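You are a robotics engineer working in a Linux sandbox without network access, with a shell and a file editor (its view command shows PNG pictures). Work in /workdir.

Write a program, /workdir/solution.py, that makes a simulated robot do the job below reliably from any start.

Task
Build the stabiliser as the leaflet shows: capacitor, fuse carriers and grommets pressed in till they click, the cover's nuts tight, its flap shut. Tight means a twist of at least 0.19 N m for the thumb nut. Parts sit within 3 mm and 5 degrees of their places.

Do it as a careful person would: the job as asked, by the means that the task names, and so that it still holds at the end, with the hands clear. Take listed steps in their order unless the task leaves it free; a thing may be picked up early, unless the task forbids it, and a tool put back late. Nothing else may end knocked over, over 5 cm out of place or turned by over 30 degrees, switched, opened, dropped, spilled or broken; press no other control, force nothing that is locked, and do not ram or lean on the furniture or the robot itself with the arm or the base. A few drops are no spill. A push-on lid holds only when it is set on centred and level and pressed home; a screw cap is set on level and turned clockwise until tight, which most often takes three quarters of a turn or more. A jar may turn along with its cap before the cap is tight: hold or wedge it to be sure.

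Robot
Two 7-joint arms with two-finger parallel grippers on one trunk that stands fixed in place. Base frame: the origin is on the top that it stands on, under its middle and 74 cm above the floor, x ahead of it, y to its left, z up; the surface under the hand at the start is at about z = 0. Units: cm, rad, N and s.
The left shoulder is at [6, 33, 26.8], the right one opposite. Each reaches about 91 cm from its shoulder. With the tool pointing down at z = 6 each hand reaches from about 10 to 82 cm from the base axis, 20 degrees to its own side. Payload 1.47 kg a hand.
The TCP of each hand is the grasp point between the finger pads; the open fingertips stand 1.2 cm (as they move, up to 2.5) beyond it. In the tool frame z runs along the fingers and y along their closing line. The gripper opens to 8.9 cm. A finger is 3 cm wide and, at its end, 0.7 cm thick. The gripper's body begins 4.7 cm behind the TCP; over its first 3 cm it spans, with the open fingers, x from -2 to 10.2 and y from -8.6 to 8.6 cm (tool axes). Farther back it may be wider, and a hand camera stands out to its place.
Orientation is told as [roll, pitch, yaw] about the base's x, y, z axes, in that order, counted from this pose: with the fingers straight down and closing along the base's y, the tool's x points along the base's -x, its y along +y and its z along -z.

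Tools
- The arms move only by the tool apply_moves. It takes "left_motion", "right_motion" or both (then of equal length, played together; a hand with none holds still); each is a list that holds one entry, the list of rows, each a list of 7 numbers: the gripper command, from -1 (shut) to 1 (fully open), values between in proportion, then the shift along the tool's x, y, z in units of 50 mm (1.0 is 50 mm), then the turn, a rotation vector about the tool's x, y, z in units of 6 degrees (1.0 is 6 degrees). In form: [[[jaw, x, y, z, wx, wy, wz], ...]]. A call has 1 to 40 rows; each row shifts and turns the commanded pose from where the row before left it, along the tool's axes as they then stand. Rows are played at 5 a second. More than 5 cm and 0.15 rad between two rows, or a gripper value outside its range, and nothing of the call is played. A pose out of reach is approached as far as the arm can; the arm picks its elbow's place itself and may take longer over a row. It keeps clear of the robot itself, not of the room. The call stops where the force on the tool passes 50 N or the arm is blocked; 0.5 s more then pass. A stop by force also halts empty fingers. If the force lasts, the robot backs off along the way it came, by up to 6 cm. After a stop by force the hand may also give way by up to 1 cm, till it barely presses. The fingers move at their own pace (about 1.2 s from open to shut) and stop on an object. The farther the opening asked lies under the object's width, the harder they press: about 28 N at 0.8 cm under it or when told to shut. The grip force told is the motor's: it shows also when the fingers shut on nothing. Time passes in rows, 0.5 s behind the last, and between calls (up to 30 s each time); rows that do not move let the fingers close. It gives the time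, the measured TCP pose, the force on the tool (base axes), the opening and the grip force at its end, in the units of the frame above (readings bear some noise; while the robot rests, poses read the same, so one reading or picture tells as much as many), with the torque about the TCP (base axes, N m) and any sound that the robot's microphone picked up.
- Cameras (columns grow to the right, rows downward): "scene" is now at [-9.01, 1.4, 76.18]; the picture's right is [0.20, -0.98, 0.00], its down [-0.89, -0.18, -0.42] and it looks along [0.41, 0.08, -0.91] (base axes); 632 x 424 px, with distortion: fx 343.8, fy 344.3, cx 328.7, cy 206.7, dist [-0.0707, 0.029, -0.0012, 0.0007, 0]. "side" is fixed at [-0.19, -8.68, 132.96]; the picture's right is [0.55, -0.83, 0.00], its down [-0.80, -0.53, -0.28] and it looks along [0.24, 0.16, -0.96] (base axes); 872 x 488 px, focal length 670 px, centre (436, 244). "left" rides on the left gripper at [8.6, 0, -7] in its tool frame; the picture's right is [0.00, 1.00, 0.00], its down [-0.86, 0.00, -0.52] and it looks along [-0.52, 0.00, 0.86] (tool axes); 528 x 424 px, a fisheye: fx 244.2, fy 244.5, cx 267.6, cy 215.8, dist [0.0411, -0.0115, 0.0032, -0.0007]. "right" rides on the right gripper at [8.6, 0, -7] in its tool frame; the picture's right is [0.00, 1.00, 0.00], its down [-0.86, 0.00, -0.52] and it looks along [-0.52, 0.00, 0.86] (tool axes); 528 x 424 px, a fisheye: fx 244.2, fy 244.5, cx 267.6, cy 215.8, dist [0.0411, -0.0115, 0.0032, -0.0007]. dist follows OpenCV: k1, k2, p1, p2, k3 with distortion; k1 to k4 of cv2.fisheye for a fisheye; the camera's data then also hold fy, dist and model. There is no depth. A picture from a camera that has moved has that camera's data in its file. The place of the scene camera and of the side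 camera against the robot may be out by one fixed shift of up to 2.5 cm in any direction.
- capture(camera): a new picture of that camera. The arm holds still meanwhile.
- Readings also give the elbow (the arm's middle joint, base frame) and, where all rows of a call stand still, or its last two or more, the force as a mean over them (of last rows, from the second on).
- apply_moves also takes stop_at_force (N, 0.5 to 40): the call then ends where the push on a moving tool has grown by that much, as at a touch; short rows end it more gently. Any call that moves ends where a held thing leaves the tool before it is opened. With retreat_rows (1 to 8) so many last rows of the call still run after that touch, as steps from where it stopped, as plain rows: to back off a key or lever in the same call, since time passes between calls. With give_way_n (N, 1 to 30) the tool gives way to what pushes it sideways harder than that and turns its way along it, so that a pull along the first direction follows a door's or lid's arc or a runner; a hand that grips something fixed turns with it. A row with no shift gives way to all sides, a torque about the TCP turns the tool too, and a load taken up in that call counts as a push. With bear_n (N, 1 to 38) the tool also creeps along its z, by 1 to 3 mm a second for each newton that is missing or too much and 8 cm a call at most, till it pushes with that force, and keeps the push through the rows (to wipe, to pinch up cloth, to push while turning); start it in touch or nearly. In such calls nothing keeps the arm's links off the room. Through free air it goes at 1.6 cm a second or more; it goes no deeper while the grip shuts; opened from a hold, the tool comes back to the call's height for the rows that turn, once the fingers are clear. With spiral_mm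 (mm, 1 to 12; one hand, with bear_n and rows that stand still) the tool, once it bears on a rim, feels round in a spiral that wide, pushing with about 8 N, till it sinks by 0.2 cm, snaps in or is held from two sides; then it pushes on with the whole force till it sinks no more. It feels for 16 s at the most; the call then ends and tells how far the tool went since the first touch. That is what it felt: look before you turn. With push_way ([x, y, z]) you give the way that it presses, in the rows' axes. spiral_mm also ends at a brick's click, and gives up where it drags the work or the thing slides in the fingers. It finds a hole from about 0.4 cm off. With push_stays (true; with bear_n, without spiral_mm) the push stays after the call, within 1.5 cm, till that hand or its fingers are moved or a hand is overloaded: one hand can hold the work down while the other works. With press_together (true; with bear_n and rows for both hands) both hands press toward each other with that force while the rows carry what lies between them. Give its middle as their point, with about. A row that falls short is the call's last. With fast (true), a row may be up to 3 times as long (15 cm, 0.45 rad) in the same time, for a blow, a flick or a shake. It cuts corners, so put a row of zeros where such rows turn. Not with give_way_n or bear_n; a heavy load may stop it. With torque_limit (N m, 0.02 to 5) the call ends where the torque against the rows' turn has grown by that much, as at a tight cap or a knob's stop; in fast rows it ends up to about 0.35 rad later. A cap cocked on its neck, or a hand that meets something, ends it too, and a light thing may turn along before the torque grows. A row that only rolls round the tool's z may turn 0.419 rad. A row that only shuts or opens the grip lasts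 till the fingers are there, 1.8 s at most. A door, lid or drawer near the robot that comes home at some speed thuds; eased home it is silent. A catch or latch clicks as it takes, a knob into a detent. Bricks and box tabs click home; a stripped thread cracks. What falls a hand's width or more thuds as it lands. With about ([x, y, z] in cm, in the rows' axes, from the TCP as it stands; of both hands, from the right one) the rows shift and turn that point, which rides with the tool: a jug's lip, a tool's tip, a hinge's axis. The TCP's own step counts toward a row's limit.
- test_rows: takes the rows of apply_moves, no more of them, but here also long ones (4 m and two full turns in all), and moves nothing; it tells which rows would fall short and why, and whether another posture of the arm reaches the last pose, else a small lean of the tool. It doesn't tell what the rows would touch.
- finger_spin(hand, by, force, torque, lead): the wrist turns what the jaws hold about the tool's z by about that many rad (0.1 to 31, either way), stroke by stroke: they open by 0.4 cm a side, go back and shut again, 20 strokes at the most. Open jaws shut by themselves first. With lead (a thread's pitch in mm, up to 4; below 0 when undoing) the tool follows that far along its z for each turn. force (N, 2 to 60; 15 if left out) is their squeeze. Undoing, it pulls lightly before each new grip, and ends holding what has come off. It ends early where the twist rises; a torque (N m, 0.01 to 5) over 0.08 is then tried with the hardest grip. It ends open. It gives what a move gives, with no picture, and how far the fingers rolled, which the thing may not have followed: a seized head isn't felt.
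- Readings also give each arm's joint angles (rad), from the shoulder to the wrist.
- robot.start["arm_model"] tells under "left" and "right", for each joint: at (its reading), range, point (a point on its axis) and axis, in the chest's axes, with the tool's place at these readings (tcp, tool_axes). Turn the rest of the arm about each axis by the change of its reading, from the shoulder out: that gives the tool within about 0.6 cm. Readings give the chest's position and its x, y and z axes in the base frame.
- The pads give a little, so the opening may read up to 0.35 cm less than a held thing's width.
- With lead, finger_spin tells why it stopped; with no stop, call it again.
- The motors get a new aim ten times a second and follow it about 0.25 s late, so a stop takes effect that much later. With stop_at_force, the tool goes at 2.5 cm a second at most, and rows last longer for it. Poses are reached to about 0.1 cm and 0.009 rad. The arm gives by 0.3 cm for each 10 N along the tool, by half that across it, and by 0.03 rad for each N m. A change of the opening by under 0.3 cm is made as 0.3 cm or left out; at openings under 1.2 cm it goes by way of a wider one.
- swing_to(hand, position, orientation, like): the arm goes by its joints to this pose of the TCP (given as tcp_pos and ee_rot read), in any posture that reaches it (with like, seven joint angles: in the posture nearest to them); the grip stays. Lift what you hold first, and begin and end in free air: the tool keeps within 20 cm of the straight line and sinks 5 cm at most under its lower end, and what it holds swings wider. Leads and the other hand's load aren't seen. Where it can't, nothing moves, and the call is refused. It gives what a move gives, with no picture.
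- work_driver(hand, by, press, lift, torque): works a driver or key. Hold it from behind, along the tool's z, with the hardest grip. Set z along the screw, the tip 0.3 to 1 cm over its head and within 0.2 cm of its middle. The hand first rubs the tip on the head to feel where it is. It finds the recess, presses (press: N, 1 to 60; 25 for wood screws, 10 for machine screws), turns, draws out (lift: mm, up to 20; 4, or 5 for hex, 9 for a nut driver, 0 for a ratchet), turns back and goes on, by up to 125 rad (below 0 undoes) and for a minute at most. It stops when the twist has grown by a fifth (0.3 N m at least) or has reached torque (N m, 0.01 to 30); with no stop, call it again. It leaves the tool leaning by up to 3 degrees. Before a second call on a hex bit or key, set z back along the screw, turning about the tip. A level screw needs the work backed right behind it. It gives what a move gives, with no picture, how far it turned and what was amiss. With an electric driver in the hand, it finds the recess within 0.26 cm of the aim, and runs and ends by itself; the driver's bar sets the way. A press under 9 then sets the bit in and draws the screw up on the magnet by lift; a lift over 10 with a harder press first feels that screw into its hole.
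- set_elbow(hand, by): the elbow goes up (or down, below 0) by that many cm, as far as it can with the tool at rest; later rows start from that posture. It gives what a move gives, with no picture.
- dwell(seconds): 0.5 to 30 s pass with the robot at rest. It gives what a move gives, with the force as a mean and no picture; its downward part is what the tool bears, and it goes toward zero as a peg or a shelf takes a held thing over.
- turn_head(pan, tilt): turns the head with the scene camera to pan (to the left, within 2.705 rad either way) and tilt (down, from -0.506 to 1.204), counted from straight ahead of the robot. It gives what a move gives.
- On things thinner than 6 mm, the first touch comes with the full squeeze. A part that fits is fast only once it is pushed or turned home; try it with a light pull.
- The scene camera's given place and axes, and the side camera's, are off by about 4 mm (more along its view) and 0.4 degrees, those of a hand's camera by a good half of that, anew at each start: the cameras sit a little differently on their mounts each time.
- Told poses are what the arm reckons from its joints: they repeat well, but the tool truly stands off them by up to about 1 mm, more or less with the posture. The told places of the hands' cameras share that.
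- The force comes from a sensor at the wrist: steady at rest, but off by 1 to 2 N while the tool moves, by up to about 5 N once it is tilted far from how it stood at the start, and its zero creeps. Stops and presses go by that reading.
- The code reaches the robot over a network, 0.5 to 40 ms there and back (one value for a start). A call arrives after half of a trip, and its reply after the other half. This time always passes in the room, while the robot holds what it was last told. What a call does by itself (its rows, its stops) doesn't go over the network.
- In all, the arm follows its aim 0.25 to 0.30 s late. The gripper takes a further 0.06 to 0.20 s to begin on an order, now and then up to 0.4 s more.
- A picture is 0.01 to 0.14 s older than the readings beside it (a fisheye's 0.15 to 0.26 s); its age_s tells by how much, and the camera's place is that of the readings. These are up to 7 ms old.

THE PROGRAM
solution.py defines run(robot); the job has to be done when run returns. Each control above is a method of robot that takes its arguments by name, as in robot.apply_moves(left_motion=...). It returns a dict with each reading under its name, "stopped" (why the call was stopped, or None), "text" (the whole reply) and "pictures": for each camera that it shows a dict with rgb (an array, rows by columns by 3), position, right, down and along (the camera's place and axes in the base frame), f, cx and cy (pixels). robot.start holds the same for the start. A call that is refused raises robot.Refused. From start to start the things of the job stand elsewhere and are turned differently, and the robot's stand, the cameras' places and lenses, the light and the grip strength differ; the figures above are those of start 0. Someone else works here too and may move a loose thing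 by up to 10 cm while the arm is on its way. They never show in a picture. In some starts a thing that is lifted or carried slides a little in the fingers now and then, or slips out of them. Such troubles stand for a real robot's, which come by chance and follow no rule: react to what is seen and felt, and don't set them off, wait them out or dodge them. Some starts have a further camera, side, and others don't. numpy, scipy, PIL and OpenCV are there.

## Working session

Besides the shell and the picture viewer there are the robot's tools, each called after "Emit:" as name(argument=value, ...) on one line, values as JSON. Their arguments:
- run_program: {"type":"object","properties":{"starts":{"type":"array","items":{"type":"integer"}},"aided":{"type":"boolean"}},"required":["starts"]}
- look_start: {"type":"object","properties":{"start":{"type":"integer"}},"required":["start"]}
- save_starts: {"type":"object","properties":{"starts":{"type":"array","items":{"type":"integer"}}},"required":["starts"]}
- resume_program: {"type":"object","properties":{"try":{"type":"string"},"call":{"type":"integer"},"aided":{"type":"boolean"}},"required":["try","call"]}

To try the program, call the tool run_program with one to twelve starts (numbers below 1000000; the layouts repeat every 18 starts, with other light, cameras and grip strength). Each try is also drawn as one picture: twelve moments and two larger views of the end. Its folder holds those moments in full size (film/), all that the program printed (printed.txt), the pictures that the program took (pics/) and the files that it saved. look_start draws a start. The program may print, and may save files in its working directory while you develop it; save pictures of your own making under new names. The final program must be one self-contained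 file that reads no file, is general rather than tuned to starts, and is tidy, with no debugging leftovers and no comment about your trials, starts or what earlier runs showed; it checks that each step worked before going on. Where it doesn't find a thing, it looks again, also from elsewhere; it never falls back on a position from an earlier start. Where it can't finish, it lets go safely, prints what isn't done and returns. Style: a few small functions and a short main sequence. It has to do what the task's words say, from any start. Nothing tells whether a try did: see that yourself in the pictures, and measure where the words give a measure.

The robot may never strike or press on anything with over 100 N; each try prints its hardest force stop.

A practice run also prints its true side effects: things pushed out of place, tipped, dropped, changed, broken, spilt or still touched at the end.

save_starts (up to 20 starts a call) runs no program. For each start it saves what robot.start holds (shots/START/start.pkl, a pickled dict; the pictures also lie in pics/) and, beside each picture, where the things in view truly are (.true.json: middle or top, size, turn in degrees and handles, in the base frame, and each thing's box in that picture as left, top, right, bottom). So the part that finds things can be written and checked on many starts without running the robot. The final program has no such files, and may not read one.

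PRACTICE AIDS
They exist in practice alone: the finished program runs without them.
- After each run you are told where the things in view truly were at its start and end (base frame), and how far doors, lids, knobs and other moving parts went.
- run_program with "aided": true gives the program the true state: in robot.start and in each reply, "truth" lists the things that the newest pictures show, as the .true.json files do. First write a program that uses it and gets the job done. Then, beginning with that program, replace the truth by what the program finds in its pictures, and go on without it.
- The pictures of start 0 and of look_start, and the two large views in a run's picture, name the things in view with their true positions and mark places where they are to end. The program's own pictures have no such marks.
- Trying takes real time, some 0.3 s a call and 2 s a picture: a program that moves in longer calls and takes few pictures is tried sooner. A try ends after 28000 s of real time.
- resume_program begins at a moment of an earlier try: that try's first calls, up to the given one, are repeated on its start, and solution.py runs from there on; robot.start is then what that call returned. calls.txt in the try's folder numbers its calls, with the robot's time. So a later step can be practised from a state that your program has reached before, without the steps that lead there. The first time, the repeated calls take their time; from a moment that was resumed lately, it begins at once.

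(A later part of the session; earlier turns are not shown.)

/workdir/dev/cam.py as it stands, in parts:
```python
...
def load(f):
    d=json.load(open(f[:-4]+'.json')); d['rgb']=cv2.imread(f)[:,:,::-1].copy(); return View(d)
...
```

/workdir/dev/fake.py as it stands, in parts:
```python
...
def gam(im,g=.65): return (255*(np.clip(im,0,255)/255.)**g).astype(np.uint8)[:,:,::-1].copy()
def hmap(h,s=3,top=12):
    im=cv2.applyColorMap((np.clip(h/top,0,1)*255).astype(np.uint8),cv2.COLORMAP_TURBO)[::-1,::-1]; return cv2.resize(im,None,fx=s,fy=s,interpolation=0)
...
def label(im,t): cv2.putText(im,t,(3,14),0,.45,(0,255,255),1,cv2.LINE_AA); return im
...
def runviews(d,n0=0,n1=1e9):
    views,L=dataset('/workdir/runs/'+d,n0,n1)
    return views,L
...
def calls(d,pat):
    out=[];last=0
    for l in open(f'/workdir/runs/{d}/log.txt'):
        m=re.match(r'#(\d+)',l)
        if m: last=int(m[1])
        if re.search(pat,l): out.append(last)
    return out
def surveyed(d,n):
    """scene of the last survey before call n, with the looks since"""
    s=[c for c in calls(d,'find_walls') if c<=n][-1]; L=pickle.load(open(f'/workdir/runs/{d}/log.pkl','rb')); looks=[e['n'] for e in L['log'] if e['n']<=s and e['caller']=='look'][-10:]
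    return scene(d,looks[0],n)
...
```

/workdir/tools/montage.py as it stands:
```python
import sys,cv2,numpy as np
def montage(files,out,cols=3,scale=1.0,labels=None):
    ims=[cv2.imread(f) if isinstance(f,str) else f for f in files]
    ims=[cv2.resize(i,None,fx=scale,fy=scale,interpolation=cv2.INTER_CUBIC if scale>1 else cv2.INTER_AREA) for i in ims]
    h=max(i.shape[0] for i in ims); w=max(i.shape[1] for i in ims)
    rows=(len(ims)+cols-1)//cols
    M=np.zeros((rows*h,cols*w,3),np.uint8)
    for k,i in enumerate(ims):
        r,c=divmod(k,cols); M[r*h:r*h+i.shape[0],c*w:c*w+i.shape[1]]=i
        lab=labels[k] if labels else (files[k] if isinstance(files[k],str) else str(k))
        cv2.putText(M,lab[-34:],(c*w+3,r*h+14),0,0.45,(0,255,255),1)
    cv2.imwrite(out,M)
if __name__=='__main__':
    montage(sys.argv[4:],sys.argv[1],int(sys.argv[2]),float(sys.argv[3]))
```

```bash
cd /workdir && awk '/== STEP put_on/,/== STEP screw_on/' runs/024_start36/log.txt | grep -vE "swing|dwell|capture" | cut -c1-260 | head -70
```

```text
== STEP put_on cover call 309 cpu 53
  match [0.1s] cover n=3 c=[ 26.52 -22.59   3.65] up=[0. 0. 1.] q=0.58 s=[232]
  match [0.1s] cover n=3 c=[ 26.43 -22.8    3.65] up=[0. 0. 1.] q=0.64 s=[194]
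  match [0.1s] cover n=3 c=[ 34.05 -19.07   3.65] up=[0. 0. 1.] q=0.40 s=[140]
  match [0.1s] cover n=3 c=[  1.14 -35.5    3.65] up=[0. 0. 1.] q=0.28 s=[152]
  match [0.1s] cover n=3 c=[  1.46 -34.89   3.65] up=[0. 0. 1.] q=0.34 s=[199]
  match [0.1s] cover n=3 c=[ 4.27 37.66  3.65] up=[0. 0. 1.] q=0.24 s=[137]
  match [0.0s] cover n=1 c=[ 26.6  -23.06   3.65] up=[0. 0. 1.] q=0.63 s=[73]
  match [0.0s] cover n=1 c=[ 26.33 -23.37   3.65] up=[0. 0. 1.] q=0.69 s=[72]
  match [0.0s] cover n=1 c=[ 31.28 -29.35   3.65] up=[0. 0. 1.] q=0.46 s=[50]
  match [0.1s] cover n=2 c=[ 26.53 -22.95   3.65] up=[0. 0. 1.] q=0.69 s=[154]
  match [0.1s] cover n=2 c=[ 26.38 -22.79   5.  ] up=[ 0.06 -0.    1.  ] q=0.69 s=[168] raised
  refine [0.1s] cover c=[ 26.42 -22.44   4.74] yaw=-7.4 up=[ 0.05 -0.13  0.99] share=0.92 moved=[ 0.05  0.35 -0.25] [-6.9  1.3  0.6] truth [26.4, -23.3, 3.3] yaw -98.0 tilt 9
  choose [0.6s] 1.2 left w1.08 lean0 cam0.0 ; 1.4 left w1.08 lean0 cam0.0 ; 1.5 right w1.08 lean20 cam-0.3 ; 1.7 right w1.08 lean20 cam0.3 
  refine [0.1s] cover c=[ 26.42 -22.4    4.59] yaw=-7.3 up=[ 0.05 -0.14  0.99] share=0.94 moved=[ 0.    0.04 -0.15] [-0.6  0.2  0. ] truth [26.4, -23.3, 3.3] yaw -98.0 tilt 9
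#320 apply l t=625.4 p=[27.03, -22.93, 11.2] F=[-0.9, 0.6, 0.0] w=2.13    
#321 apply l t=628.3 p=[27.07, -23.07, 6.08] F=[-0.7, 0.1, 0.1] w=2.13  {'stop_at_force': 8}  
#322 apply l t=629.8 p=[27.07, -23.06, 6.06] F=[-1.4, 0.8, 0.2] w=1.06    
#323 apply l t=631.8 p=[27.1, -23.05, 13.11] F=[-0.8, 0.6, -2.3] w=1.06    
  refine [0.0s] cover c=[23.85 18.97 18.69] yaw=-119.5 up=[ 0.   -0.01  1.  ] share=0.68 moved=[ 0.2  -0.01 -0.09] [-0.2 -0.7  0.4] truth [23.1, 19.3, 17.2] yaw 151.0 tilt 0
  refine [0.0s] case c=[29.33 15.98  4.1 ] yaw=-119.5 up=[-0.  0.  1.] share=0.69 moved=[-0.04  0.05 -0.  ] [ 0.   0.  -0.1] truth [29.6, 15.9, 4.1] yaw -119.0 tilt 0
#328 apply l t=639.7 p=[29.07, 15.2, 19.91] F=[-0.7, 0.3, -2.7] w=1.06    
#329 apply l t=644.4 p=[29.05, 15.17, 13.15] F=[-0.5, 0.3, -2.5] w=1.06  {'stop_at_force': 6}  
  PROBE feel 6N end [ 0.04 -0.05  2.2 ] tilt [-0.   0.2  0.1] F [-0.5  0.3 -2.5]  heard: snap
#330 apply l t=646.9 p=[29.06, 15.17, 12.37] F=[-0.3, 0.3, -2.5] w=1.06  {'stop_at_force': 4} STOP stopped in row 10 (left hand): the force on the tool changed by as muc 
  PROBE feel 4N end [ 0.03 -0.04  1.42] tilt [-0.   0.2  0.1] F [-0.3  0.3 -2.5] stop heard: snap
#331 apply l t=650.2 p=[28.96, 15.09, 11.48] F=[-1.0, 0.6, -2.8] w=1.06  {'bear_n': 9, 'push_way': [-0.002999995500002025, -1.0842021724855044e-19, 0.999995500003375], 'spiral_mm': 4} STOP stopped in row 5 (left hand): it sank and bears again, or is held from 
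  PROBE bear s from [ 0.03 -0.04  1.42] to [ 0.15 -0.09  0.53] F [-1.   0.6 -2.8] stopped in row 5 (left hand): it sank and bears again, or is held from two sides; the commanded pose is now the measured one
  OFFER 1.42 s0.53 -
#332 apply l t=654.0 p=[28.98, 14.98, 19.94] F=[-0.7, 0.3, -2.7] w=1.06    
#333 apply l t=655.3 p=[22.63, 18.67, 19.92] F=[-0.3, 0.0, -2.7] w=1.06    
  refine [0.0s] cover c=[23.87 18.88 18.7 ] yaw=-119.7 up=[-0.   -0.02  1.  ] share=0.51 moved=[ 0.25 -0.   -0.13] [-0.2 -0.9  0.5] truth [23.1, 19.2, 17.2] yaw 151.0 tilt 1
  refine [0.0s] case c=[29.31 15.96  4.1 ] yaw=-119.5 up=[-0.  0.  1.] share=0.71 moved=[-0.02 -0.02 -0.  ] [0. 0. 0.] truth [29.6, 15.9, 4.1] yaw -119.0 tilt 0
#336 apply l t=657.8 p=[29.13, 15.22, 19.99] F=[-0.4, 0.4, -2.7] w=1.06    
#337 apply l t=662.6 p=[29.14, 15.12, 13.14] F=[-0.5, 0.1, -2.3] w=1.06  {'stop_at_force': 6}  
  PROBE feel 6N end [0.02 0.06 2.19] tilt [-0.4  0.2  0.2] F [-0.5  0.1 -2.3]  heard: snap
#338 apply l t=665.4 p=[29.13, 15.14, 12.34] F=[-0.5, 0.1, -2.4] w=1.06  {'stop_at_force': 4} STOP stopped in row 11 (left hand): the force on the tool changed by as muc 
  PROBE feel 4N end [0.   0.04 1.39] tilt [-0.   0.2  0.2] F [-0.5  0.1 -2.4] stop heard: snap
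#339 apply l t=669.4 p=[29.04, 15.01, 11.58] F=[-1.0, 0.4, -1.4] w=1.06  {'bear_n': 9, 'push_way': [-0.0029999955000020247, -1.0842021724855044e-19, 0.9999955000033749], 'spiral_mm': 4} STOP stopped in row 5 (left hand): it sank and bears again, or is held fro
  PROBE bear s from [0.   0.04 1.39] to [0.16 0.03 0.63] F [-1.   0.4 -1.4] stopped in row 5 (left hand): it sank and bears again, or is held from two sides; the commanded pose is now the measured one
  OFFER 1.39 s0.63 -
#340 apply l t=673.0 p=[29.11, 14.98, 19.95] F=[-0.7, 0.2, -2.7] w=1.06    
#341 apply l t=674.5 p=[22.61, 18.82, 19.9] F=[-1.0, 0.4, -2.5] w=1.06    
  refine [0.0s] cover c=[23.86 19.04 18.71] yaw=-119.6 up=[-0.01 -0.02  1.  ] share=0.80 moved=[ 0.22  0.   -0.15] [-0.1 -1.1  0.4] truth [23.2, 19.4, 17.2] yaw 151.0 tilt 1
  refine [0.0s] case c=[29.32 15.96  4.1 ] yaw=-119.5 up=[-0.  0.  1.] share=0.73 moved=[ 0.01 -0.   -0.  ] [ 0.  0. -0.] truth [29.6, 15.9, 4.1] yaw -119.0 tilt 0
#344 apply l t=677.1 p=[29.14, 15.16, 19.93] F=[-0.8, 0.3, -2.6] w=1.06    
#345 apply l t=681.8 p=[29.09, 15.16, 13.12] F=[-0.6, 0.1, -2.3] w=1.06  {'stop_at_force': 6}  
  PROBE feel 6N end [ 0.01 -0.01  2.18] tilt [-0.2 -0.1  0.2] F [-0.6  0.1 -2.3]  heard: snap
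#346 apply l t=684.0 p=[29.11, 15.16, 12.63] F=[-0.9, 0.7, -2.2] w=1.06  {'stop_at_force': 4} STOP stopped in row 8 (left hand): the force on the tool changed by as much 
  PROBE feel 4N end [-0.    0.01  1.69] tilt [-0.1 -0.2  0.2] F [-0.9  0.7 -2.2] stop heard: snap
#347 apply l t=702.2 p=[28.66, 15.42, 10.98] F=[-2.4, -3.5, 4.3] w=1.06  {'bear_n': 9, 'push_way': [0.003999989333341867, -0.0019999826666989334, 0.9999900000273334], 'spiral_mm': 4}  ['the left tool went since the first touch: [-0.46, 0.23, -0.2]']
  PROBE bear s from [-0.    0.01  1.69] to [-0.01 -0.51  0.04] F [-2.4 -3.5  4.3] None
  OFFER 1.69 s0.04 +
#348 apply l t=702.8 p=[28.67, 15.44, 10.99] F=[-1.7, -3.4, -1.5] w=1.06  {'stop_at_force': 4} STOP stopped in row 1 (left hand): the force on the tool changed by as much 
#349 apply l t=704.8 p=[28.65, 15.44, 10.98] F=[-0.5, 0.4, -0.3] w=2.05    
#350 apply l t=706.8 p=[28.69, 15.56, 20.0] F=[-0.4, 0.5, -0.2] w=2.05    
== STEP screw_on thumb nut call 350 cpu 59
```

```bash
cd /workdir && grep -h "OFFER" runs/02[34]*/log.txt | grep -E "[xy]" | sort | uniq -c | sort -k3 | cut -c1-70 | column -c 200; grep -n "leant" runs/024*/log.txt | cut -c1-420
```

```text
bash: column: command not found
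```

```bash
cd /workdir && n=$(grep -n "== STEP screw_on" runs/024_start50/log.txt | tail -1 | cut -d: -f1); tail -n +$n runs/024_start50/log.txt | grep -vE "dwell|capture" | cut -c1-250 | head -70
```

```text
== STEP screw_on thumb nut call 637 cpu 150
  match [0.3s] thumb nut n=3 c=[ 49.26 -26.09   0.71] up=[-0.  0. -1.] q=0.27 s=[98, 93, 80]
  match [0.2s] thumb nut n=2 c=[27.93 75.42  0.71] up=[0. 0. 1.] q=0.52 s=[96, 95, 91]
  match [0.3s] thumb nut n=3 c=[11.28 34.47  1.24] up=[-1.  0.  0.] q=-0.30 s=[-88, -128, -135]
  match [0.3s] thumb nut n=3 c=[25.39 40.93  1.24] up=[-1.  0.  0.] q=-0.06 s=[-17, -35, -47]
  match [0.1s] thumb nut n=1 c=[26.62 77.9   1.24] up=[-1.  0.  0.] q=0.50 s=[39, 28, 27]
  match [0.3s] thumb nut n=3 c=[43.73 38.25  1.24] up=[-1.  0.  0.] q=-0.29 s=[-70, -126, -130]
#638 swing r t=1379.5 p=[25.96, -32.97, 50.02] F=[-0.2, -0.3, -2.0] w=4.63 dq=0.05 q=[ 0.05 -0.7  -0.02  1.81 -0.01  2.03 -2.33]   
#639 swing l t=1382.9 p=[41.34, 60.69, 39.49] F=[0.1, 0.0, 0.2] w=2.28 dq=0.01 q=[-0.8  -0.2  -0.17  1.92  0.64  1.41 -2.35]   
#640 swing l t=1384.5 p=[17.46, 92.55, 27.05] F=[-0.6, -0.6, 0.2] w=2.28 dq=0.10 q=[-1.04  0.13 -0.49  2.03  1.22  0.67 -2.06]   
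#641 swing l t=1386.4 p=[19.93, 75.43, 6.78] F=[-0.1, -0.6, 0.0] w=2.28 dq=0.05 q=[-1.22  0.29 -0.35  2.31  1.18  0.99 -2.46]   
  match [0.1s] thumb nut n=1 c=[27.1  76.73  0.71] up=[0. 0. 1.] q=0.36 s=[63, 62, 50]
  match [0.1s] thumb nut n=1 c=[35.01 76.49  0.71] up=[0. 0. 1.] q=0.36 s=[69, 67, 58]
  match [0.1s] thumb nut n=1 c=[29.53 77.56  0.71] up=[0. 0. 1.] q=0.33 s=[58, 55, 53]
#644 swing l t=1392.1 p=[19.13, 84.3, 19.43] F=[-0.4, -0.5, 0.1] w=2.28 dq=0.07 q=[-1.13  0.17 -0.41  2.04  0.84  0.99 -0.92]   
#645 swing l t=1394.3 p=[27.1, 77.76, 16.09] F=[-0.5, -0.5, 0.6] w=2.28 dq=0.06 q=[-1.07  0.16 -0.06  2.05  0.01  0.93  0.43]   
  match [0.2s] thumb nut n=2 c=[27.21 76.74  0.71] up=[0. 0. 1.] q=0.37 s=[127, 126, 97]
  match [0.4s] thumb nut n=2 c=[27.35 76.77  3.82] up=[-0.15  0.09  0.98] q=0.45 s=[152, 151, 106] raised
  refine [0.0s] thumb nut c=[27.49 76.77  4.23] yaw=-178.8 up=[-0.33  0.21  0.92] share=0.39 moved=[0.13 0.01 0.41] [ -7.5 -10.5   3.5] truth [29.7, -10.9, 7.6] yaw -17.0 tilt 0
  refine [0.0s] thumb nut c=[27.35 76.85  4.67] yaw=26.1 up=[ 0.18  0.25 -0.95] share=0.38 moved=[-0.06  0.05  0.46] [ -2.8 -15.    8.1] truth [29.7, -10.9, 7.6] yaw -17.0 tilt 0
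#648 swing l t=1398.6 p=[32.42, 69.57, 25.53] F=[-0.5, 0.2, 0.7] w=2.28 dq=0.12 q=[-0.96  0.02  0.02  1.92 -0.02  1.32  0.36]   
#649 swing l t=1400.2 p=[51.46, 61.88, 32.38] F=[-0.8, -1.0, 0.1] w=2.28 dq=0.35 q=[-0.69  0.03  0.21  1.81 -0.25  1.1   1.17]   
#650 swing l t=1403.1 p=[51.58, -1.86, 36.44] F=[-0.6, -0.1, 0.3] w=2.28 dq=0.03 q=[ 0.61  0.17  0.14  1.51 -0.27  1.28  1.78]   
#651 swing l t=1404.7 p=[30.3, -11.66, 14.23] F=[-0.7, -0.6, 0.0] w=2.28 dq=0.01 q=[ 1.15  0.41  0.07  1.75 -0.35  1.26  2.41]   
#654 swing l t=1407.9 p=[39.26, -2.77, 15.01] F=[-0.4, -0.1, 0.1] w=2.28 dq=0.00 q=[ 0.85  0.26  0.03  1.92 -0.16  1.13  2.53]   
  search_case [1.4s] INCASE nothing
#657 swing l t=1411.5 p=[39.95, 2.14, 28.28] F=[-0.6, -0.3, 0.3] w=2.28 dq=0.05 q=[ 0.74  0.17 -0.01  1.64  0.01  1.6   2.42]   
#658 swing l t=1412.8 p=[61.43, 23.72, 38.42] F=[-0.7, -0.3, -0.1] w=2.28 dq=0.02 q=[ 0.25  0.27 -0.19  1.27  0.22  1.54  2.36]   
#659 swing l t=1414.8 p=[55.82, 45.62, 39.94] F=[0.3, -0.5, 0.3] w=2.28 dq=0.02 q=[-0.14  0.32 -0.26  1.13  0.24  1.84  1.22]   
#660 swing l t=1417.2 p=[36.6, 75.02, 25.06] F=[0.1, -0.1, 0.2] w=2.28 dq=0.01 q=[-0.65  0.72 -0.36  0.99 -0.02  1.98  2.04]   
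#661 swing l t=1418.5 p=[33.08, 80.54, 9.6] F=[-0.5, -27.6, 24.5] w=1.92 dq=0.04 q=[-0.62  0.95 -0.56  1.14  0.14  1.65  2.55]   
  match [0.1s] thumb nut n=1 c=[27.98 76.77  0.71] up=[0. 0. 1.] q=0.29 s=[40, 40, 36]
  match [0.1s] thumb nut n=1 c=[27.92 76.77  0.71] up=[0. 0. 1.] q=0.30 s=[43, 39, 33]
  match [0.1s] thumb nut n=1 c=[26.39 76.29  1.24] up=[-1.  0.  0.] q=0.26 s=[38, 36, 33]
#664 swing l t=1423.2 p=[31.37, 80.31, 12.65] F=[-0.2, 0.0, 0.5] w=2.28 dq=0.01 q=[-0.82  0.64 -0.42  1.46  0.34  1.45  1.64]   
#665 swing l t=1426.1 p=[28.74, 83.74, 12.88] F=[-0.3, -4.0, 5.6] w=2.23 dq=1.24 q=[-1.2   0.41 -0.22  1.93  1.02  1.05 -0.31]  STOP stopped (left hand): the force on the tool passed its limit at 71 N (t ['stopped (left hand): the force on the tool p
#666 swing l t=1429.0 p=[31.28, 80.34, 12.66] F=[-0.2, -0.3, 0.1] w=2.28 dq=0.01 q=[-0.81  0.64 -0.43  1.46  0.34  1.45  1.64]   
  TROUBLE NoWay the arm met something < ['travel', 'travel', 'first_of']
#667 swing l t=1432.1 p=[31.87, 83.87, 14.5] F=[-0.1, -0.2, 0.6] w=2.28 dq=0.02 q=[-1.18  0.57 -0.17  1.57  0.68  1.32 -0.37]   
#668 swing l t=1435.2 p=[21.05, 80.69, 6.74] F=[-0.1, -0.1, -0.1] w=2.16 dq=0.02 q=[-1.47  0.61 -0.09  1.77  0.75  1.31 -2.49]   
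  match [0.1s] thumb nut n=2 c=[27.29 77.15  0.71] up=[0. 0. 1.] q=0.34 s=[80, 76, 71]
  match [0.3s] thumb nut n=2 c=[27.54 76.92  4.4 ] up=[-0.1  -0.01 -0.99] q=0.28 s=[94, 90, 71] raised
  refine [0.0s] thumb nut c=[27.51 77.12  4.73] yaw=-14.0 up=[-0.18 -0.12 -0.98] share=0.22 moved=[-0.03  0.21  0.34] [  7.2   3.6 -12.1] truth [29.7, -10.9, 7.6] yaw -17.0 tilt 0
  refine [0.0s] thumb nut c=[27.81 76.94  3.51] yaw=-76.9 up=[-0.1  -0.09  0.99] share=0.33 moved=[-0.01  0.09  0.  ] [ 4.6  4.  -1.5] truth [29.7, -10.9, 7.6] yaw -17.0 tilt 0
#671 swing l t=1438.5 p=[27.64, 82.25, 11.61] F=[2.8, -3.1, 3.9] w=1.48 dq=0.74 q=[-1.31  0.52 -0.1   1.72  0.68  1.25 -2.25]  STOP stopped (left hand): the force on the tool passed its limit at 53 N (t ['stopped (left hand): the force on the tool pa
#672 swing l t=1439.4 p=[20.98, 80.74, 6.74] F=[0.0, -0.3, 0.4] w=1.48 dq=0.01 q=[-1.46  0.61 -0.11  1.77  0.75  1.31 -2.49]   
  TROUBLE NoWay the arm met something < ['travel', 'travel', 'first_of']
#673 swing l t=1442.5 p=[44.26, 64.47, 40.08] F=[-0.4, -0.3, 0.4] w=1.48 dq=0.00 q=[-0.85  0.12 -0.04  1.45  0.41  1.65 -2.36]   
#674 swing l t=1446.2 p=[57.93, 13.83, 55.79] F=[-0.1, -0.5, 0.5] w=1.48 dq=0.10 q=[ 0.3   0.05  0.23  1.23 -0.41  1.41  0.27]   
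#675 swing l t=1448.4 p=[53.0, -18.97, 46.8] F=[0.0, -0.3, 0.1] w=1.48 dq=0.02 q=[ 0.93  0.35 -0.05  1.2  -0.24  0.94  0.97]   
#676 swing l t=1450.4 p=[46.13, -25.27, 12.0] F=[-0.1, -0.5, 0.3] w=1.48 dq=0.01 q=[ 1.05  0.79  0.01  1.29 -0.47  0.9   1.28]   
#677 swing l t=1451.4 p=[44.13, -26.06, 9.24] F=[-0.7, -0.5, 0.2] w=1.48 dq=0.00 q=[ 1.09  0.83  0.    1.3  -0.47  0.88  1.36]   
  match [0.1s] thumb nut n=1 c=[ 49.18 -26.15   0.71] up=[-0.  0. -1.] q=0.69 s=[77, 77, 51]
#680 swing l t=1455.0 p=[47.47, -20.7, 16.6] F=[-0.6, -0.4, 0.3] w=1.48 dq=0.00 q=[ 0.94  0.78  0.1   1.11 -0.33  1.24  0.64]   
#681 swing l t=1457.2 p=[42.22, -17.01, 31.83] F=[-0.3, -0.4, 0.6] w=1.48 dq=0.02 q=[ 0.85  0.31  0.19  1.46 -0.28  1.17 -0.01]   
#682 swing l t=1460.6 p=[33.97, 33.03, 49.95] F=[-0.4, -0.1, 0.1] w=1.48 dq=0.03 q=[ 0.03 -0.48 -0.02  1.69 -0.01  1.93 -2.34]   
#683 swing r t=1462.8 p=[53.05, -32.93, 6.59] F=[-1.4, -0.7, -0.7] w=4.63 dq=0.01 q=[-0.2   0.65 -0.07  1.69  0.56  1.45 -2.62]   
  match [0.2s] thumb nut n=2 c=[ 49.24 -26.13   0.71] up=[0. 0. 1.] q=0.67 s=[152, 145, 104]
  match [0.3s] thumb nut n=2 c=[ 49.23 -26.11   0.78] up=[-0.    0.06  1.  ] q=0.68 s=[154, 151, 108] raised
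  refine [0.0s] thumb nut c=[ 49.22 -26.1    0.71] yaw=-21.8 up=[0. 0. 1.] share=0.60 moved=[-0.03  0.02  0.  ] [  0.  -0. -14.] truth [49.2, -26.1, 0.7] yaw -33.0 tilt 0
  refine [0.0s] thumb nut c=[ 49.19 -26.13   0.71] yaw=176.7 up=[-0.  0. -1.] share=0.51 moved=[-0.02 -0.07  0.  ] [ 0.  -0.  -4.6] truth [49.2, -26.1, 0.7] yaw -33.0 tilt 0
  choose [1.0s] 1.9 right w2.48 lean0 cam0.0 ; 1.9 right w2.48 lean0 cam0.0 
#686 swing r t=1467.4 p=[49.23, -26.09, 9.76] F=[-0.3, 0.0, -1.7] w=4.63 dq=0.01 q=[ 0.16  0.1   0.    2.33  0.    0.71 -1.55]   
  refine [0.0s] thumb nut c=[ 49.22 -26.1    0.71] yaw=-23.7 up=[0. 0. 1.] share=0.73 moved=[0.01 0.01 0.  ] [ 0.  -0.  -1.9] truth [49.2, -26.1, 0.7] yaw -33.0 tilt 0
#689 apply r t=1470.0 p=[49.2, -26.09, 7.78] F=[-0.6, 0.1, -1.7] w=3.44    
#690 apply r t=1472.7 p=[49.24, -26.12, 2.86] F=[-0.5, 0.1, -1.3] w=3.44  {'stop_at_force': 8}  
#691 apply r t=1474.2 p=[49.25, -26.12, 2.87] F=[-0.3, 0.1, -1.4] w=2.44    
#692 apply r t=1476.2 p=[49.18, -26.03, 9.92] F=[-0.4, 0.1, -2.0] w=2.44    
#693 swing r t=1478.1 p=[38.58, -15.26, 9.46] F=[-0.5, -0.7, -2.2] w=2.44 dq=0.08 q=[ 0.21  0.06  0.13  2.38  0.38  0.97 -1.64]   
#694 swing r t=1479.3 p=[43.7, -1.01, 19.38] F=[-0.2, 0.4, -2.0] w=2.44 dq=0.04 q=[ 0.65  0.15  0.07  1.94 -0.05  1.1  -1.65]   
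```

```bash
cd /workdir && cat > /tmp/a.py <<'E'
from fake import *
views,L=runviews('024_start50',640,672)
ims=[label(gam(v.rgb),str(v.n)) for v in views if v.n in(643,647,663,670)]
print([v.n for v in views])
h=hmap(L['height'],3); h=cv2.resize(h,(1056,int(h.shape[0]*1056/h.shape[1])))
cv2.imwrite('/workdir/v/m.png',np.vstack([np.hstack(ims[:2]),np.hstack(ims[2:4]),h]))
E
tools/py /tmp/a.py; python - <<'E'
import json,glob,numpy as np
P={}
for n in range(18):
    T={}
    for f in glob.glob(f'/workdir/shots/{n}/pics/*.true.json')+glob.glob(f'/workdir/shots/{n}/*.true.json'):
        d=json.load(open(f)); d=d if isinstance(d,list) else d.get('things',d)
        for t in d: T[t['name'],tuple(t.get('centre') or t.get('top'))]=t
    for (name,c) in T: P.setdefault(name,[]).append(c)
for k,v in P.items():
    v=np.array(v); print(k,len(v),v.min(0),v.max(0))
E
```

```text
[643, 647, 653, 656, 663, 670]
stabiliser case 18 [  6.5 -16.2   4.1] [34.8 15.8  4.1]
painted cover 18 [ 18.  -49.    2.1] [ 54.9 -23.3   3.3]
capacitor 18 [ 13.5 -17.7   2.3] [42.2 33.4  2.3]
fuse carrier 36 [  3.9 -18.7   1. ] [51.3 38.6  2.4]
cable grommet 36 [  6.2 -20.6   1.2] [48.7 41.5  1.2]
thumb nut 36 [  0.8 -60.3   0.7] [58.   7.8  0.7]
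punch holder 15 [35.1 25.   2.8] [45.1 55.   2.8]
leaflet 22 [ 52.4 -15.2  13.3] [67.1 70.  13.3]
stripper plate 16 [25.6 20.   0.5] [35.6 50.   0.5]
fuse flap 17 [ 16.3 -48.3   4.4] [ 54.4 -17.6   6.1]
die plate 14 [16.6 30.   0.7] [26.6 50.   0.7]
```

View /workdir/v/m.png

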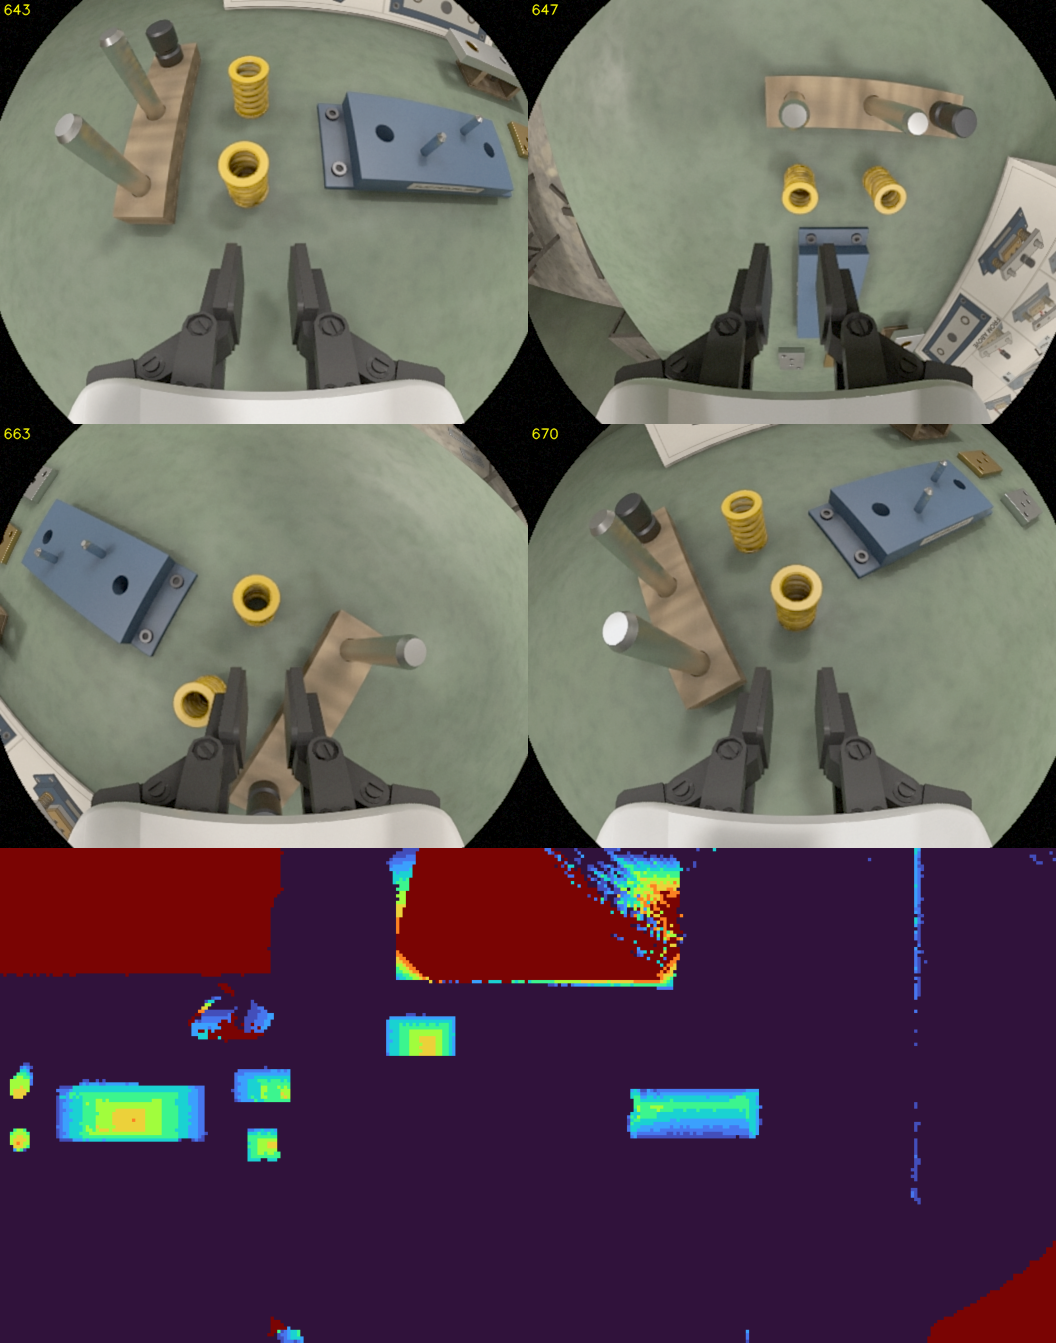

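```bash
cd /workdir && n=$(grep -n "== STEP screw_on" runs/024_start36/log.txt | tail -1 | cut -d: -f1); tail -n +$n runs/024_start36/log.txt | grep -E "match|refine|TROUBLE|STOP|choose|snatch|find_walls" | grep -v "case n" | cut -c1-175 | awk 'NR<=62'; grep -n "passed its limit" runs/024_start36/log.txt | cut -c1-200
```

```text
  match [0.3s] thumb nut n=3 c=[19.71  6.86  1.24] up=[-1.  0.  0.] q=0.13 s=[35, -20, -28]
  match [0.3s] thumb nut n=3 c=[  7.16 -28.04   0.71] up=[0. 0. 1.] q=0.27 s=[112, 96, 53]
  match [0.3s] thumb nut n=3 c=[  9.85 -29.53   0.71] up=[0. 0. 1.] q=0.16 s=[61, 54, 28]
  match [0.3s] thumb nut n=3 c=[10.58 36.6   1.24] up=[-1.  0.  0.] q=-0.22 s=[-65, -102, -108]
  match [0.3s] thumb nut n=3 c=[ 7.57 38.42  1.24] up=[-1.  0.  0.] q=-0.15 s=[-44, -116, -118]
  match [0.3s] thumb nut n=3 c=[27.43 52.18  1.24] up=[-1.  0.  0.] q=-0.27 s=[-77, -127, -129]
  match [0.1s] thumb nut n=1 c=[19.97  6.91  0.71] up=[0. 0. 1.] q=0.44 s=[61, 59, 58]
  match [0.2s] thumb nut n=2 c=[  5.19 -29.7    1.24] up=[-1.  0.  0.] q=-0.66 s=[-88, -133, -146]
  match [0.4s] thumb nut n=2 c=[  6.68 -32.12   2.28] up=[-0.21 -0.04  0.98] q=0.00 s=[0, 0, 0] raised
  refine [0.0s] thumb nut c=[  6.55 -32.11   2.29] yaw=140.9 up=[-0.22 -0.04  0.98] share=0.02 moved=[-0.13  0.    0.02] [-0.3  0.   2.8] truth [19.6, 7.4, 0.7] yaw -75.0 tilt
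  refine [0.0s] thumb nut c=[  6.29 -32.14   1.57] yaw=136.4 up=[-0.99  0.12 -0.06] share=0.03 moved=[ 0.23  0.13 -0.05] [-0.1 -0.  -1. ] truth [19.6, 7.4, 0.7] yaw -75.0 tilt
  refine [0.0s] thumb nut c=[  2.6  -26.97   0.88] yaw=24.2 up=[-0.09  0.12 -0.99] share=0.06 moved=[-0.21 -0.15 -0.82] [ 0.6  4.1 -1.6] truth [19.6, 7.4, 0.7] yaw -75.0 tilt 
  match [0.5s] thumb nut n=2 c=[32.69 15.36 13.86] up=[ 0.02 -0.71  0.7 ] q=0.00 s=[0, 0, 0] ground
  TROUBLE Trouble no thumb nut is to be seen < ['find', 'fetch', 'screw_on']
  find_walls [0.0s] -49.1 79.3
  refine [0.2s] case c=[29.69 15.76  6.62] yaw=-120.0 up=[-0.  0.  1.] share=0.83 moved=[ 0.13  0.06 -0.  ] [ 0. -0. -1.] truth [29.2, 15.9, 4.1] yaw -119.0 tilt 0
  match [0.3s] thumb nut n=3 c=[19.46  6.99  1.24] up=[-1.  0.  0.] q=0.53 s=[134, 119, 112]
  match [0.3s] thumb nut n=3 c=[  6.66 -27.79   0.71] up=[0. 0. 1.] q=0.18 s=[71, 63, 38]
  match [0.3s] thumb nut n=3 c=[31.82 21.38  1.24] up=[-1.  0.  0.] q=-0.17 s=[-42, -81, -88]
  match [0.3s] thumb nut n=3 c=[36.01 23.23  1.24] up=[-1.  0.  0.] q=-0.24 s=[-62, -103, -107]
  match [0.3s] thumb nut n=3 c=[  9.74 -29.39   0.71] up=[-0.  0. -1.] q=0.04 s=[13, 12, -1]
  match [0.3s] thumb nut n=3 c=[32.53 27.31  1.24] up=[-1.  0.  0.] q=-0.27 s=[-70, -120, -126]
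  match [0.1s] thumb nut n=1 c=[19.7   7.29  0.71] up=[-0.  0. -1.] q=0.58 s=[68, 67, 54]
  match [0.1s] thumb nut n=1 c=[31.2  25.78  0.71] up=[0. 0. 1.] q=0.27 s=[49, 42, 38]
  match [0.1s] thumb nut n=1 c=[28.2  20.16  0.71] up=[0. 0. 1.] q=0.24 s=[62, 52, 46]
  match [0.2s] thumb nut n=2 c=[19.69  7.33  0.71] up=[0. 0. 1.] q=0.60 s=[140, 134, 110]
  match [0.4s] thumb nut n=2 c=[19.63  7.35  0.98] up=[ 0.08  0.07 -0.99] q=0.61 s=[139, 138, 111] raised
  refine [0.0s] thumb nut c=[19.62  7.38  0.71] yaw=-1.1 up=[ 0. -0.  1.] share=0.78 moved=[-0.07  0.05 -0.  ] [-0.  -0.   2.5] truth [19.6, 7.4, 0.7] yaw -75.0 tilt 0
  refine [0.0s] thumb nut c=[19.61  7.36  0.71] yaw=-170.1 up=[-0. -0. -1.] share=0.50 moved=[-0.01 -0.02  0.  ] [-0.  -0.   2.6] truth [19.6, 7.4, 0.7] yaw -75.0 tilt 0
  choose [15.3s] NONE
  TROUBLE NoWay no arm can get there < ['first_of', 'approach', 'pick']
  snatches [6.2s] SNATCH 3.7 right w2.8; 3.7 right w3.0; 3.7 right w3.1
  TROUBLE Trouble the thumb nut has moved < ['pick', 'fetch', 'screw_on']
  find_walls [0.0s] -49.1 79.3
  refine [0.1s] case c=[  0.82 -36.79   6.62] yaw=44.7 up=[-0. -0.  1.] share=0.10 moved=[-0.24 -0.61 -0.  ] [-0.   0.   1.2] truth [29.2, 15.9, 4.1] yaw -119.0 tilt 0
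  match [0.3s] thumb nut n=3 c=[19.2   7.23  1.24] up=[-1.  0.  0.] q=0.28 s=[72, 15, 15]
  match [0.3s] thumb nut n=3 c=[  7.13 -27.97   0.71] up=[0. 0. 1.] q=0.25 s=[98, 85, 51]
  match [0.3s] thumb nut n=3 c=[  9.86 -29.45   0.71] up=[0. 0. 1.] q=0.12 s=[44, 33, 17]
  match [0.3s] thumb nut n=3 c=[10.44 36.6   1.24] up=[-1.  0.  0.] q=-0.16 s=[-48, -75, -78]
  match [0.3s] thumb nut n=3 c=[36.15 23.54  1.24] up=[-1.  0.  0.] q=-0.23 s=[-62, -103, -103]
  match [0.3s] thumb nut n=3 c=[ 7.59 38.38  1.24] up=[-1.  0.  0.] q=-0.11 s=[-31, -96, -99]
  match [0.1s] thumb nut n=1 c=[19.69  7.39  0.71] up=[0. 0. 1.] q=0.61 s=[74, 72, 58]
  match [0.1s] thumb nut n=1 c=[39.12 30.23  0.71] up=[0. 0. 1.] q=0.46 s=[62, 59, 51]
  match [0.1s] thumb nut n=1 c=[11.22 34.77  1.24] up=[-1.  0.  0.] q=0.30 s=[32, 21, 13]
  match [0.2s] thumb nut n=2 c=[19.79  7.47  0.71] up=[0. 0. 1.] q=0.44 s=[101, 100, 73]
  match [0.4s] thumb nut n=2 c=[19.74  7.46  0.84] up=[-0.05  0.    1.  ] q=0.44 s=[102, 98, 75] raised
  refine [0.0s] thumb nut c=[19.61  7.39  0.71] yaw=14.3 up=[0. 0. 1.] share=0.37 moved=[-0.18 -0.08 -0.  ] [ 0.  -0.   5.5] truth [19.6, 7.4, 0.7] yaw -75.0 tilt 0
  refine [0.0s] thumb nut c=[19.6   7.39  0.71] yaw=-158.4 up=[ 0.  0. -1.] share=0.35 moved=[-0.14 -0.03  0.  ] [ 0.  0. -0.] truth [19.6, 7.4, 0.7] yaw -75.0 tilt 0
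  TROUBLE NoWay the arm finds no free way < ['travel', 'travel', 'first_of']
  TROUBLE NoWay the arm finds no free way < ['travel', 'travel', 'first_of']
  TROUBLE NoWay the arm finds no free way < ['travel', 'travel', 'first_of']
  TROUBLE NoWay no arm can get there < ['first_of', 'look', 'search_case']
  TROUBLE Trouble no thumb nut is to be seen < ['find', 'fetch', 'screw_on']
#518 swing r t=1167.3 p=[3.41, -44.34, 32.47] F=[0.8, 0.9, 1.2] w=1.82 dq=0.59 q=[-1.5  -1.41  0.16  2.64 -0.18  1.83  1.59]  STOP stopped (right hand): the force on the tool 
  TROUBLE NoWay the arm met something < ['travel', 'travel', 'park']
  TROUBLE NoWay the arm finds no free way < ['travel', 'travel', 'first_of']
  find_walls [0.0s] -48.7 79.3
  refine [0.2s] case c=[29.68 15.75  6.62] yaw=-120.0 up=[-0.  0.  1.] share=0.84 moved=[ 0.12 -0.06 -0.  ] [ 0.  -0.  -0.3] truth [29.2, 15.9, 4.1] yaw -119.0 tilt 0
  match [0.3s] thumb nut n=3 c=[19.43  6.97  1.24] up=[-1.  0.  0.] q=0.50 s=[129, 116, 115]
  match [0.3s] thumb nut n=3 c=[  5.96 -27.87   0.71] up=[0. 0. 1.] q=0.23 s=[96, 85, 45]
  match [0.3s] thumb nut n=3 c=[  9.94 -29.47   0.71] up=[0. 0. 1.] q=0.10 s=[36, 32, 16]
  match [0.3s] thumb nut n=3 c=[35.9  23.29  1.24] up=[-1.  0.  0.] q=-0.25 s=[-61, -100, -104]
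800:#518 swing r t=1167.3 p=[3.41, -44.34, 32.47] F=[0.8, 0.9, 1.2] w=1.82 dq=0.59 q=[-1.5  -1.41  0.16  2.64 -0.18  1.83  1.59]  STOP stopped (right hand): the force on the tool passed its limit at 5
```

```bash
cd /workdir && cat src/c_pictures.py; grep -h -A6 "find_walls" runs/02[34]*/log.txt | grep "refine.* case" | grep -o "share=[0-9.]*" | sort | uniq -c | tr '\n' ' '
```

```text
# ---------------------------------------------------------------------------- pictures

class View:
    """A picture with its camera. Colours are told as logarithms, against the green of the table, and with how burnt out they are."""

    def __init__(self, picture, tool=None, opening=0.0, mount=np.eye(4)):
        self.told = shift(*picture["position"])
        axes = np.transpose([picture["right"], picture["down"], picture["along"]])
        self.told[:3, :3] = Rotation.from_matrix(axes).as_matrix()
        self.pose, self.tool = self.told @ mount, tool
        self.focus = np.array([picture["f"], picture.get("fy", picture["f"])])
        self.centre = np.array([picture["cx"], picture["cy"]])
        self.bend, self.fisheye = picture.get("dist", np.zeros(5)), picture.get("model") == "fisheye"
        self.rgb = np.asarray(picture["rgb"], np.float32)
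        self.size = np.array(self.rgb.shape[1::-1])
        smooth = np.log(cv2.GaussianBlur(self.rgb, (0, 0), 0.8) + 8)
        self.clear = np.ones(self.rgb.shape[:2], bool)
        if tool is not None:
            column, row = np.meshgrid(*map(np.arange, self.size)) - self.centre[:, None, None]
            self.clear = (np.hypot(column, row) <= 265) & (row <= 138)
            self.blank(Solid(*gripper(opening).pieces[:8]), tool, [0.15, 0.03, 0.1])
        self.table = self.table_colour(smooth[self.clear][::7])
        self.colour = np.float32(np.dstack([(smooth - self.table) @ TONES.T, np.clip(2 * smooth.mean(2) - 10.1, 0, 1)]))
        self.usual, self.depth = density(self.colour, "table") * (1 - self.colour[..., 3]), np.full(self.clear.shape, 1e4, np.float32)
        self.green = (abs(self.colour[..., 1]) < 0.06) & (abs(self.colour[..., 2]) < 0.08) & self.clear & (abs(self.colour[..., 0] + 0.1) < 0.7)

    def blank(self, solid, pose, margin=0.2):
        """Leaves out the pixels that a shape hides."""
        mask = self.clear.astype(np.uint8)
        for middle, half in zip(solid.middle, solid.half):
            outline = self.project(place(pose, middle + (half + margin) * CUBE))
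            cv2.fillConvexPoly(mask, cv2.convexHull(outline.round().astype(np.int32)), 0)
        self.clear = mask > 0

    def expect(self, thing):
        """Takes a known thing, in place of the table, as the background against which others show."""
        rays, towards = self.rays(np.indices(self.size).T), thing.centre - origin(self.pose)
        near = norm(np.cross(rays, towards), axis=-1) < thing.kind.size
        (self.depth[near],), (paint,) = thing.kind.solid.cast(thing.pose[None], origin(self.pose), rays[near])
        names = np.full(near.shape, "", object)
        names[near] = np.where(paint < 0, "", thing.kind.solid.paints[paint])
        for name in set(names[near]) - {""}:
            alike = (name, "black", "soot") if name in ("any", "shade") else (name,)
            self.usual[names == name] = np.max([density(self.colour[names == name], key) for key in alike], 0)

    def table_colour(self, pixels):
        tone = pixels @ TONES.T
        green = np.array([4.4, 0.16, 0.05])
        for width in (0.09, 0.06, 0.05, 0.05):
            pick = norm((tone - green)[:, 1:] * [1.7, 1], axis=1) < width
            green = np.median(tone[pick], 0) if pick.sum() > 100 else green
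        return inv(TONES) @ green

    def project(self, points):
        """Pixels of points; what lies behind the camera goes far outside the picture."""
        local = (points - origin(self.pose)) @ self.pose[:3, :3]
        off_axis = np.hypot(local[..., 0], local[..., 1]) + 1e-9
        angle = np.arctan2(off_axis, local[..., 2])
        k, r = self.bend, angle if self.fisheye else np.tan(np.minimum(angle, 1.5))
        s = r * r
        r = r * (1 + s * (k[0] + s * (k[1] + s * (k[2] + s * k[3]))) if self.fisheye else 1 + s * (k[0] + s * k[1]))
        return local[..., :2] * (np.where(angle < 1.2, r, 9) / off_axis)[..., None] * self.focus + self.centre

    def rays(self, pixels):
        """Directions of a hand camera's pixels."""
        flat = (pixels - self.centre) / self.focus
        angle = r = norm(flat, axis=-1, keepdims=True) + 1e-9
        for _ in range(6):
            angle = r / np.polyval([*self.bend[::-1], 1], angle * angle)
        return np.concatenate([flat / r * np.sin(angle), np.cos(angle)], -1) @ self.pose[:3, :3].T

    def read(self, image, pixels):
        """The image's values at the nearest pixels, zero outside it."""
        inside = ((pixels >= 0) & (pixels < self.size - 1)).all(-1)
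        index = np.where(inside[..., None], pixels + 0.5, 0).astype(int)
        values = image[index[..., 1], index[..., 0]]
        values[~inside] = 0
        return values


TONES = np.array([[1 / 3, 1 / 3, 1 / 3], [-0.5, 1, -0.5], [0.5, 0, -0.5]], np.float32)
GREY = np.array([-0.14, 0], np.float32)
# Brightness, greenness and warmth; their spreads; and the brightness at which glare has washed the colour out.
COLOURS = {"table": (-0.2, 0, 0, 0.55, 0.035, 0.04, 9), "white": (0.85, -0.137, -0.005, 0.25, 0.025, 0.025, 9),
           "blue": (-0.3, -0.105, -0.115, 0.5, 0.03, 0.03, 9), "rim": (0.7, -0.11, -0.09, 0.45, 0.04, 0.06, 9),
           "steel": (0.7, -0.14, -0.025, 0.35, 0.025, 0.035, 9), "grey": (0, -0.1, 0, 0.45, 0.05, 0.04, 9),
           "black": (-0.55, -0.15, -0.022, 0.3, 0.028, 0.025, 9), "soot": (-1.2, -0.1, -0.01, 0.38, 0.05, 0.03, 9),
           "navy": (-0.2, -0.2, -0.32, 0.45, 0.06, 0.09, 0.9), "teal": (-0.45, -0.12, -0.17, 0.35, 0.05, 0.11, 9),
           "brown": (-0.15, -0.25, 0.28, 0.45, 0.035, 0.055, 0.6), "umber": (-0.8, -0.12, 0.19, 0.35, 0.07, 0.1, 9),
           "brass": (0.15, 0.245, 0.6, 0.65, 0.065, 0.1, 9), "olive": (-0.55, 0.13, 0.3, 0.35, 0.11, 0.2, 9),
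           "shade": (-0.9, 0, 0.2, 0.7, 0.2, 0.35, 9), "any": (0, -0.12, 0, 1, 0.08, 0.25, 9)}


def likeness(colours, name):
    """From 0 to 1, how much the colours are like the named one."""
    mean, spread, glare = np.split(np.float32(COLOURS[name]), [3, 6])
    offset = colours[..., :3] - mean
    offset[..., 1:] += (mean[1:] - GREY) * np.clip(colours[..., :1] + 1 - glare, colours[..., 3:] * (name != "table"), 1)
    return (1 + ((offset / spread) ** 2).sum(-1) / 12) ** -4


def density(colours, name):
    return likeness(colours, name) / np.float32(np.prod(COLOURS[name][3:6]))


def evidence(colours, usual, name):
    """From -1 to 1, how much the colours speak for the named one and against the usual background and the clutter on it."""
    doubt = 0.05 if name in ("white", "blue", "steel", "black", "navy", "brown", "brass") else 0.3
    return np.log(doubt + np.minimum(density(colours, name) / (usual + 12), 15)) / 3
      1 share=0.10       1 share=0.43       2 share=0.45       3 share=0.46       1 share=0.49       1 share=0.50       1 share=0.52       1 share=0.55       1 share=0.56       2 share=0.57       2 share=0.59       4 share=0.61       3 share=0.62       3 share=0.64       4 share=0.65       1 share=0.66       4 share=0.67       2 share=0.68       1 share=0.70       5 share=0.71       3 share=0.72       6 share=0.73       3 share=0.74       8 share=0.75       3 share=0.76       5 share=0.77       5 share=0.78       3 share=0.79       4 share=0.80       6 share=0.81      10 share=0.82       9 share=0.83      16 share=0.84       7 share=0.85      12 share=0.86       7 share=0.87       7 share=0.88       5 share=0.89       3 share=0.90       1 share=0.91 
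```

```bash
cd /workdir && cat > /tmp/a.py <<'E'
from fake import *
d='024_start36'
ns=calls(d,'has moved'); print(ns, calls(d,'find_walls'))
views,L=runviews(d,ns[0]-12,ns[0])
print([(v.n,v.caller) for v in views])
ims=[label(gam(v.rgb),str(v.n)) for v in views[-3:]]
room,arms,vs=surveyed(d,ns[0]-3)
h=hmap(room.height,6); 
cy,cx=int((72-19.6)/.5*6),int((80-7.4)/.5*6); h=h[cy-212:cy+212,cx-264:cx+264]
cv2.imwrite('/workdir/v/m.png',np.vstack([np.hstack(ims[:2]),np.hstack([ims[2],h])]))
E
tools/py /tmp/a.py
```

```text
[471, 618, 668] [2, 43, 110, 381, 456, 504, 554, 608, 651, 701, 747]
[(459, 'look'), (462, 'look'), (465, 'look'), (468, 'look'), (471, 'pick')]
```

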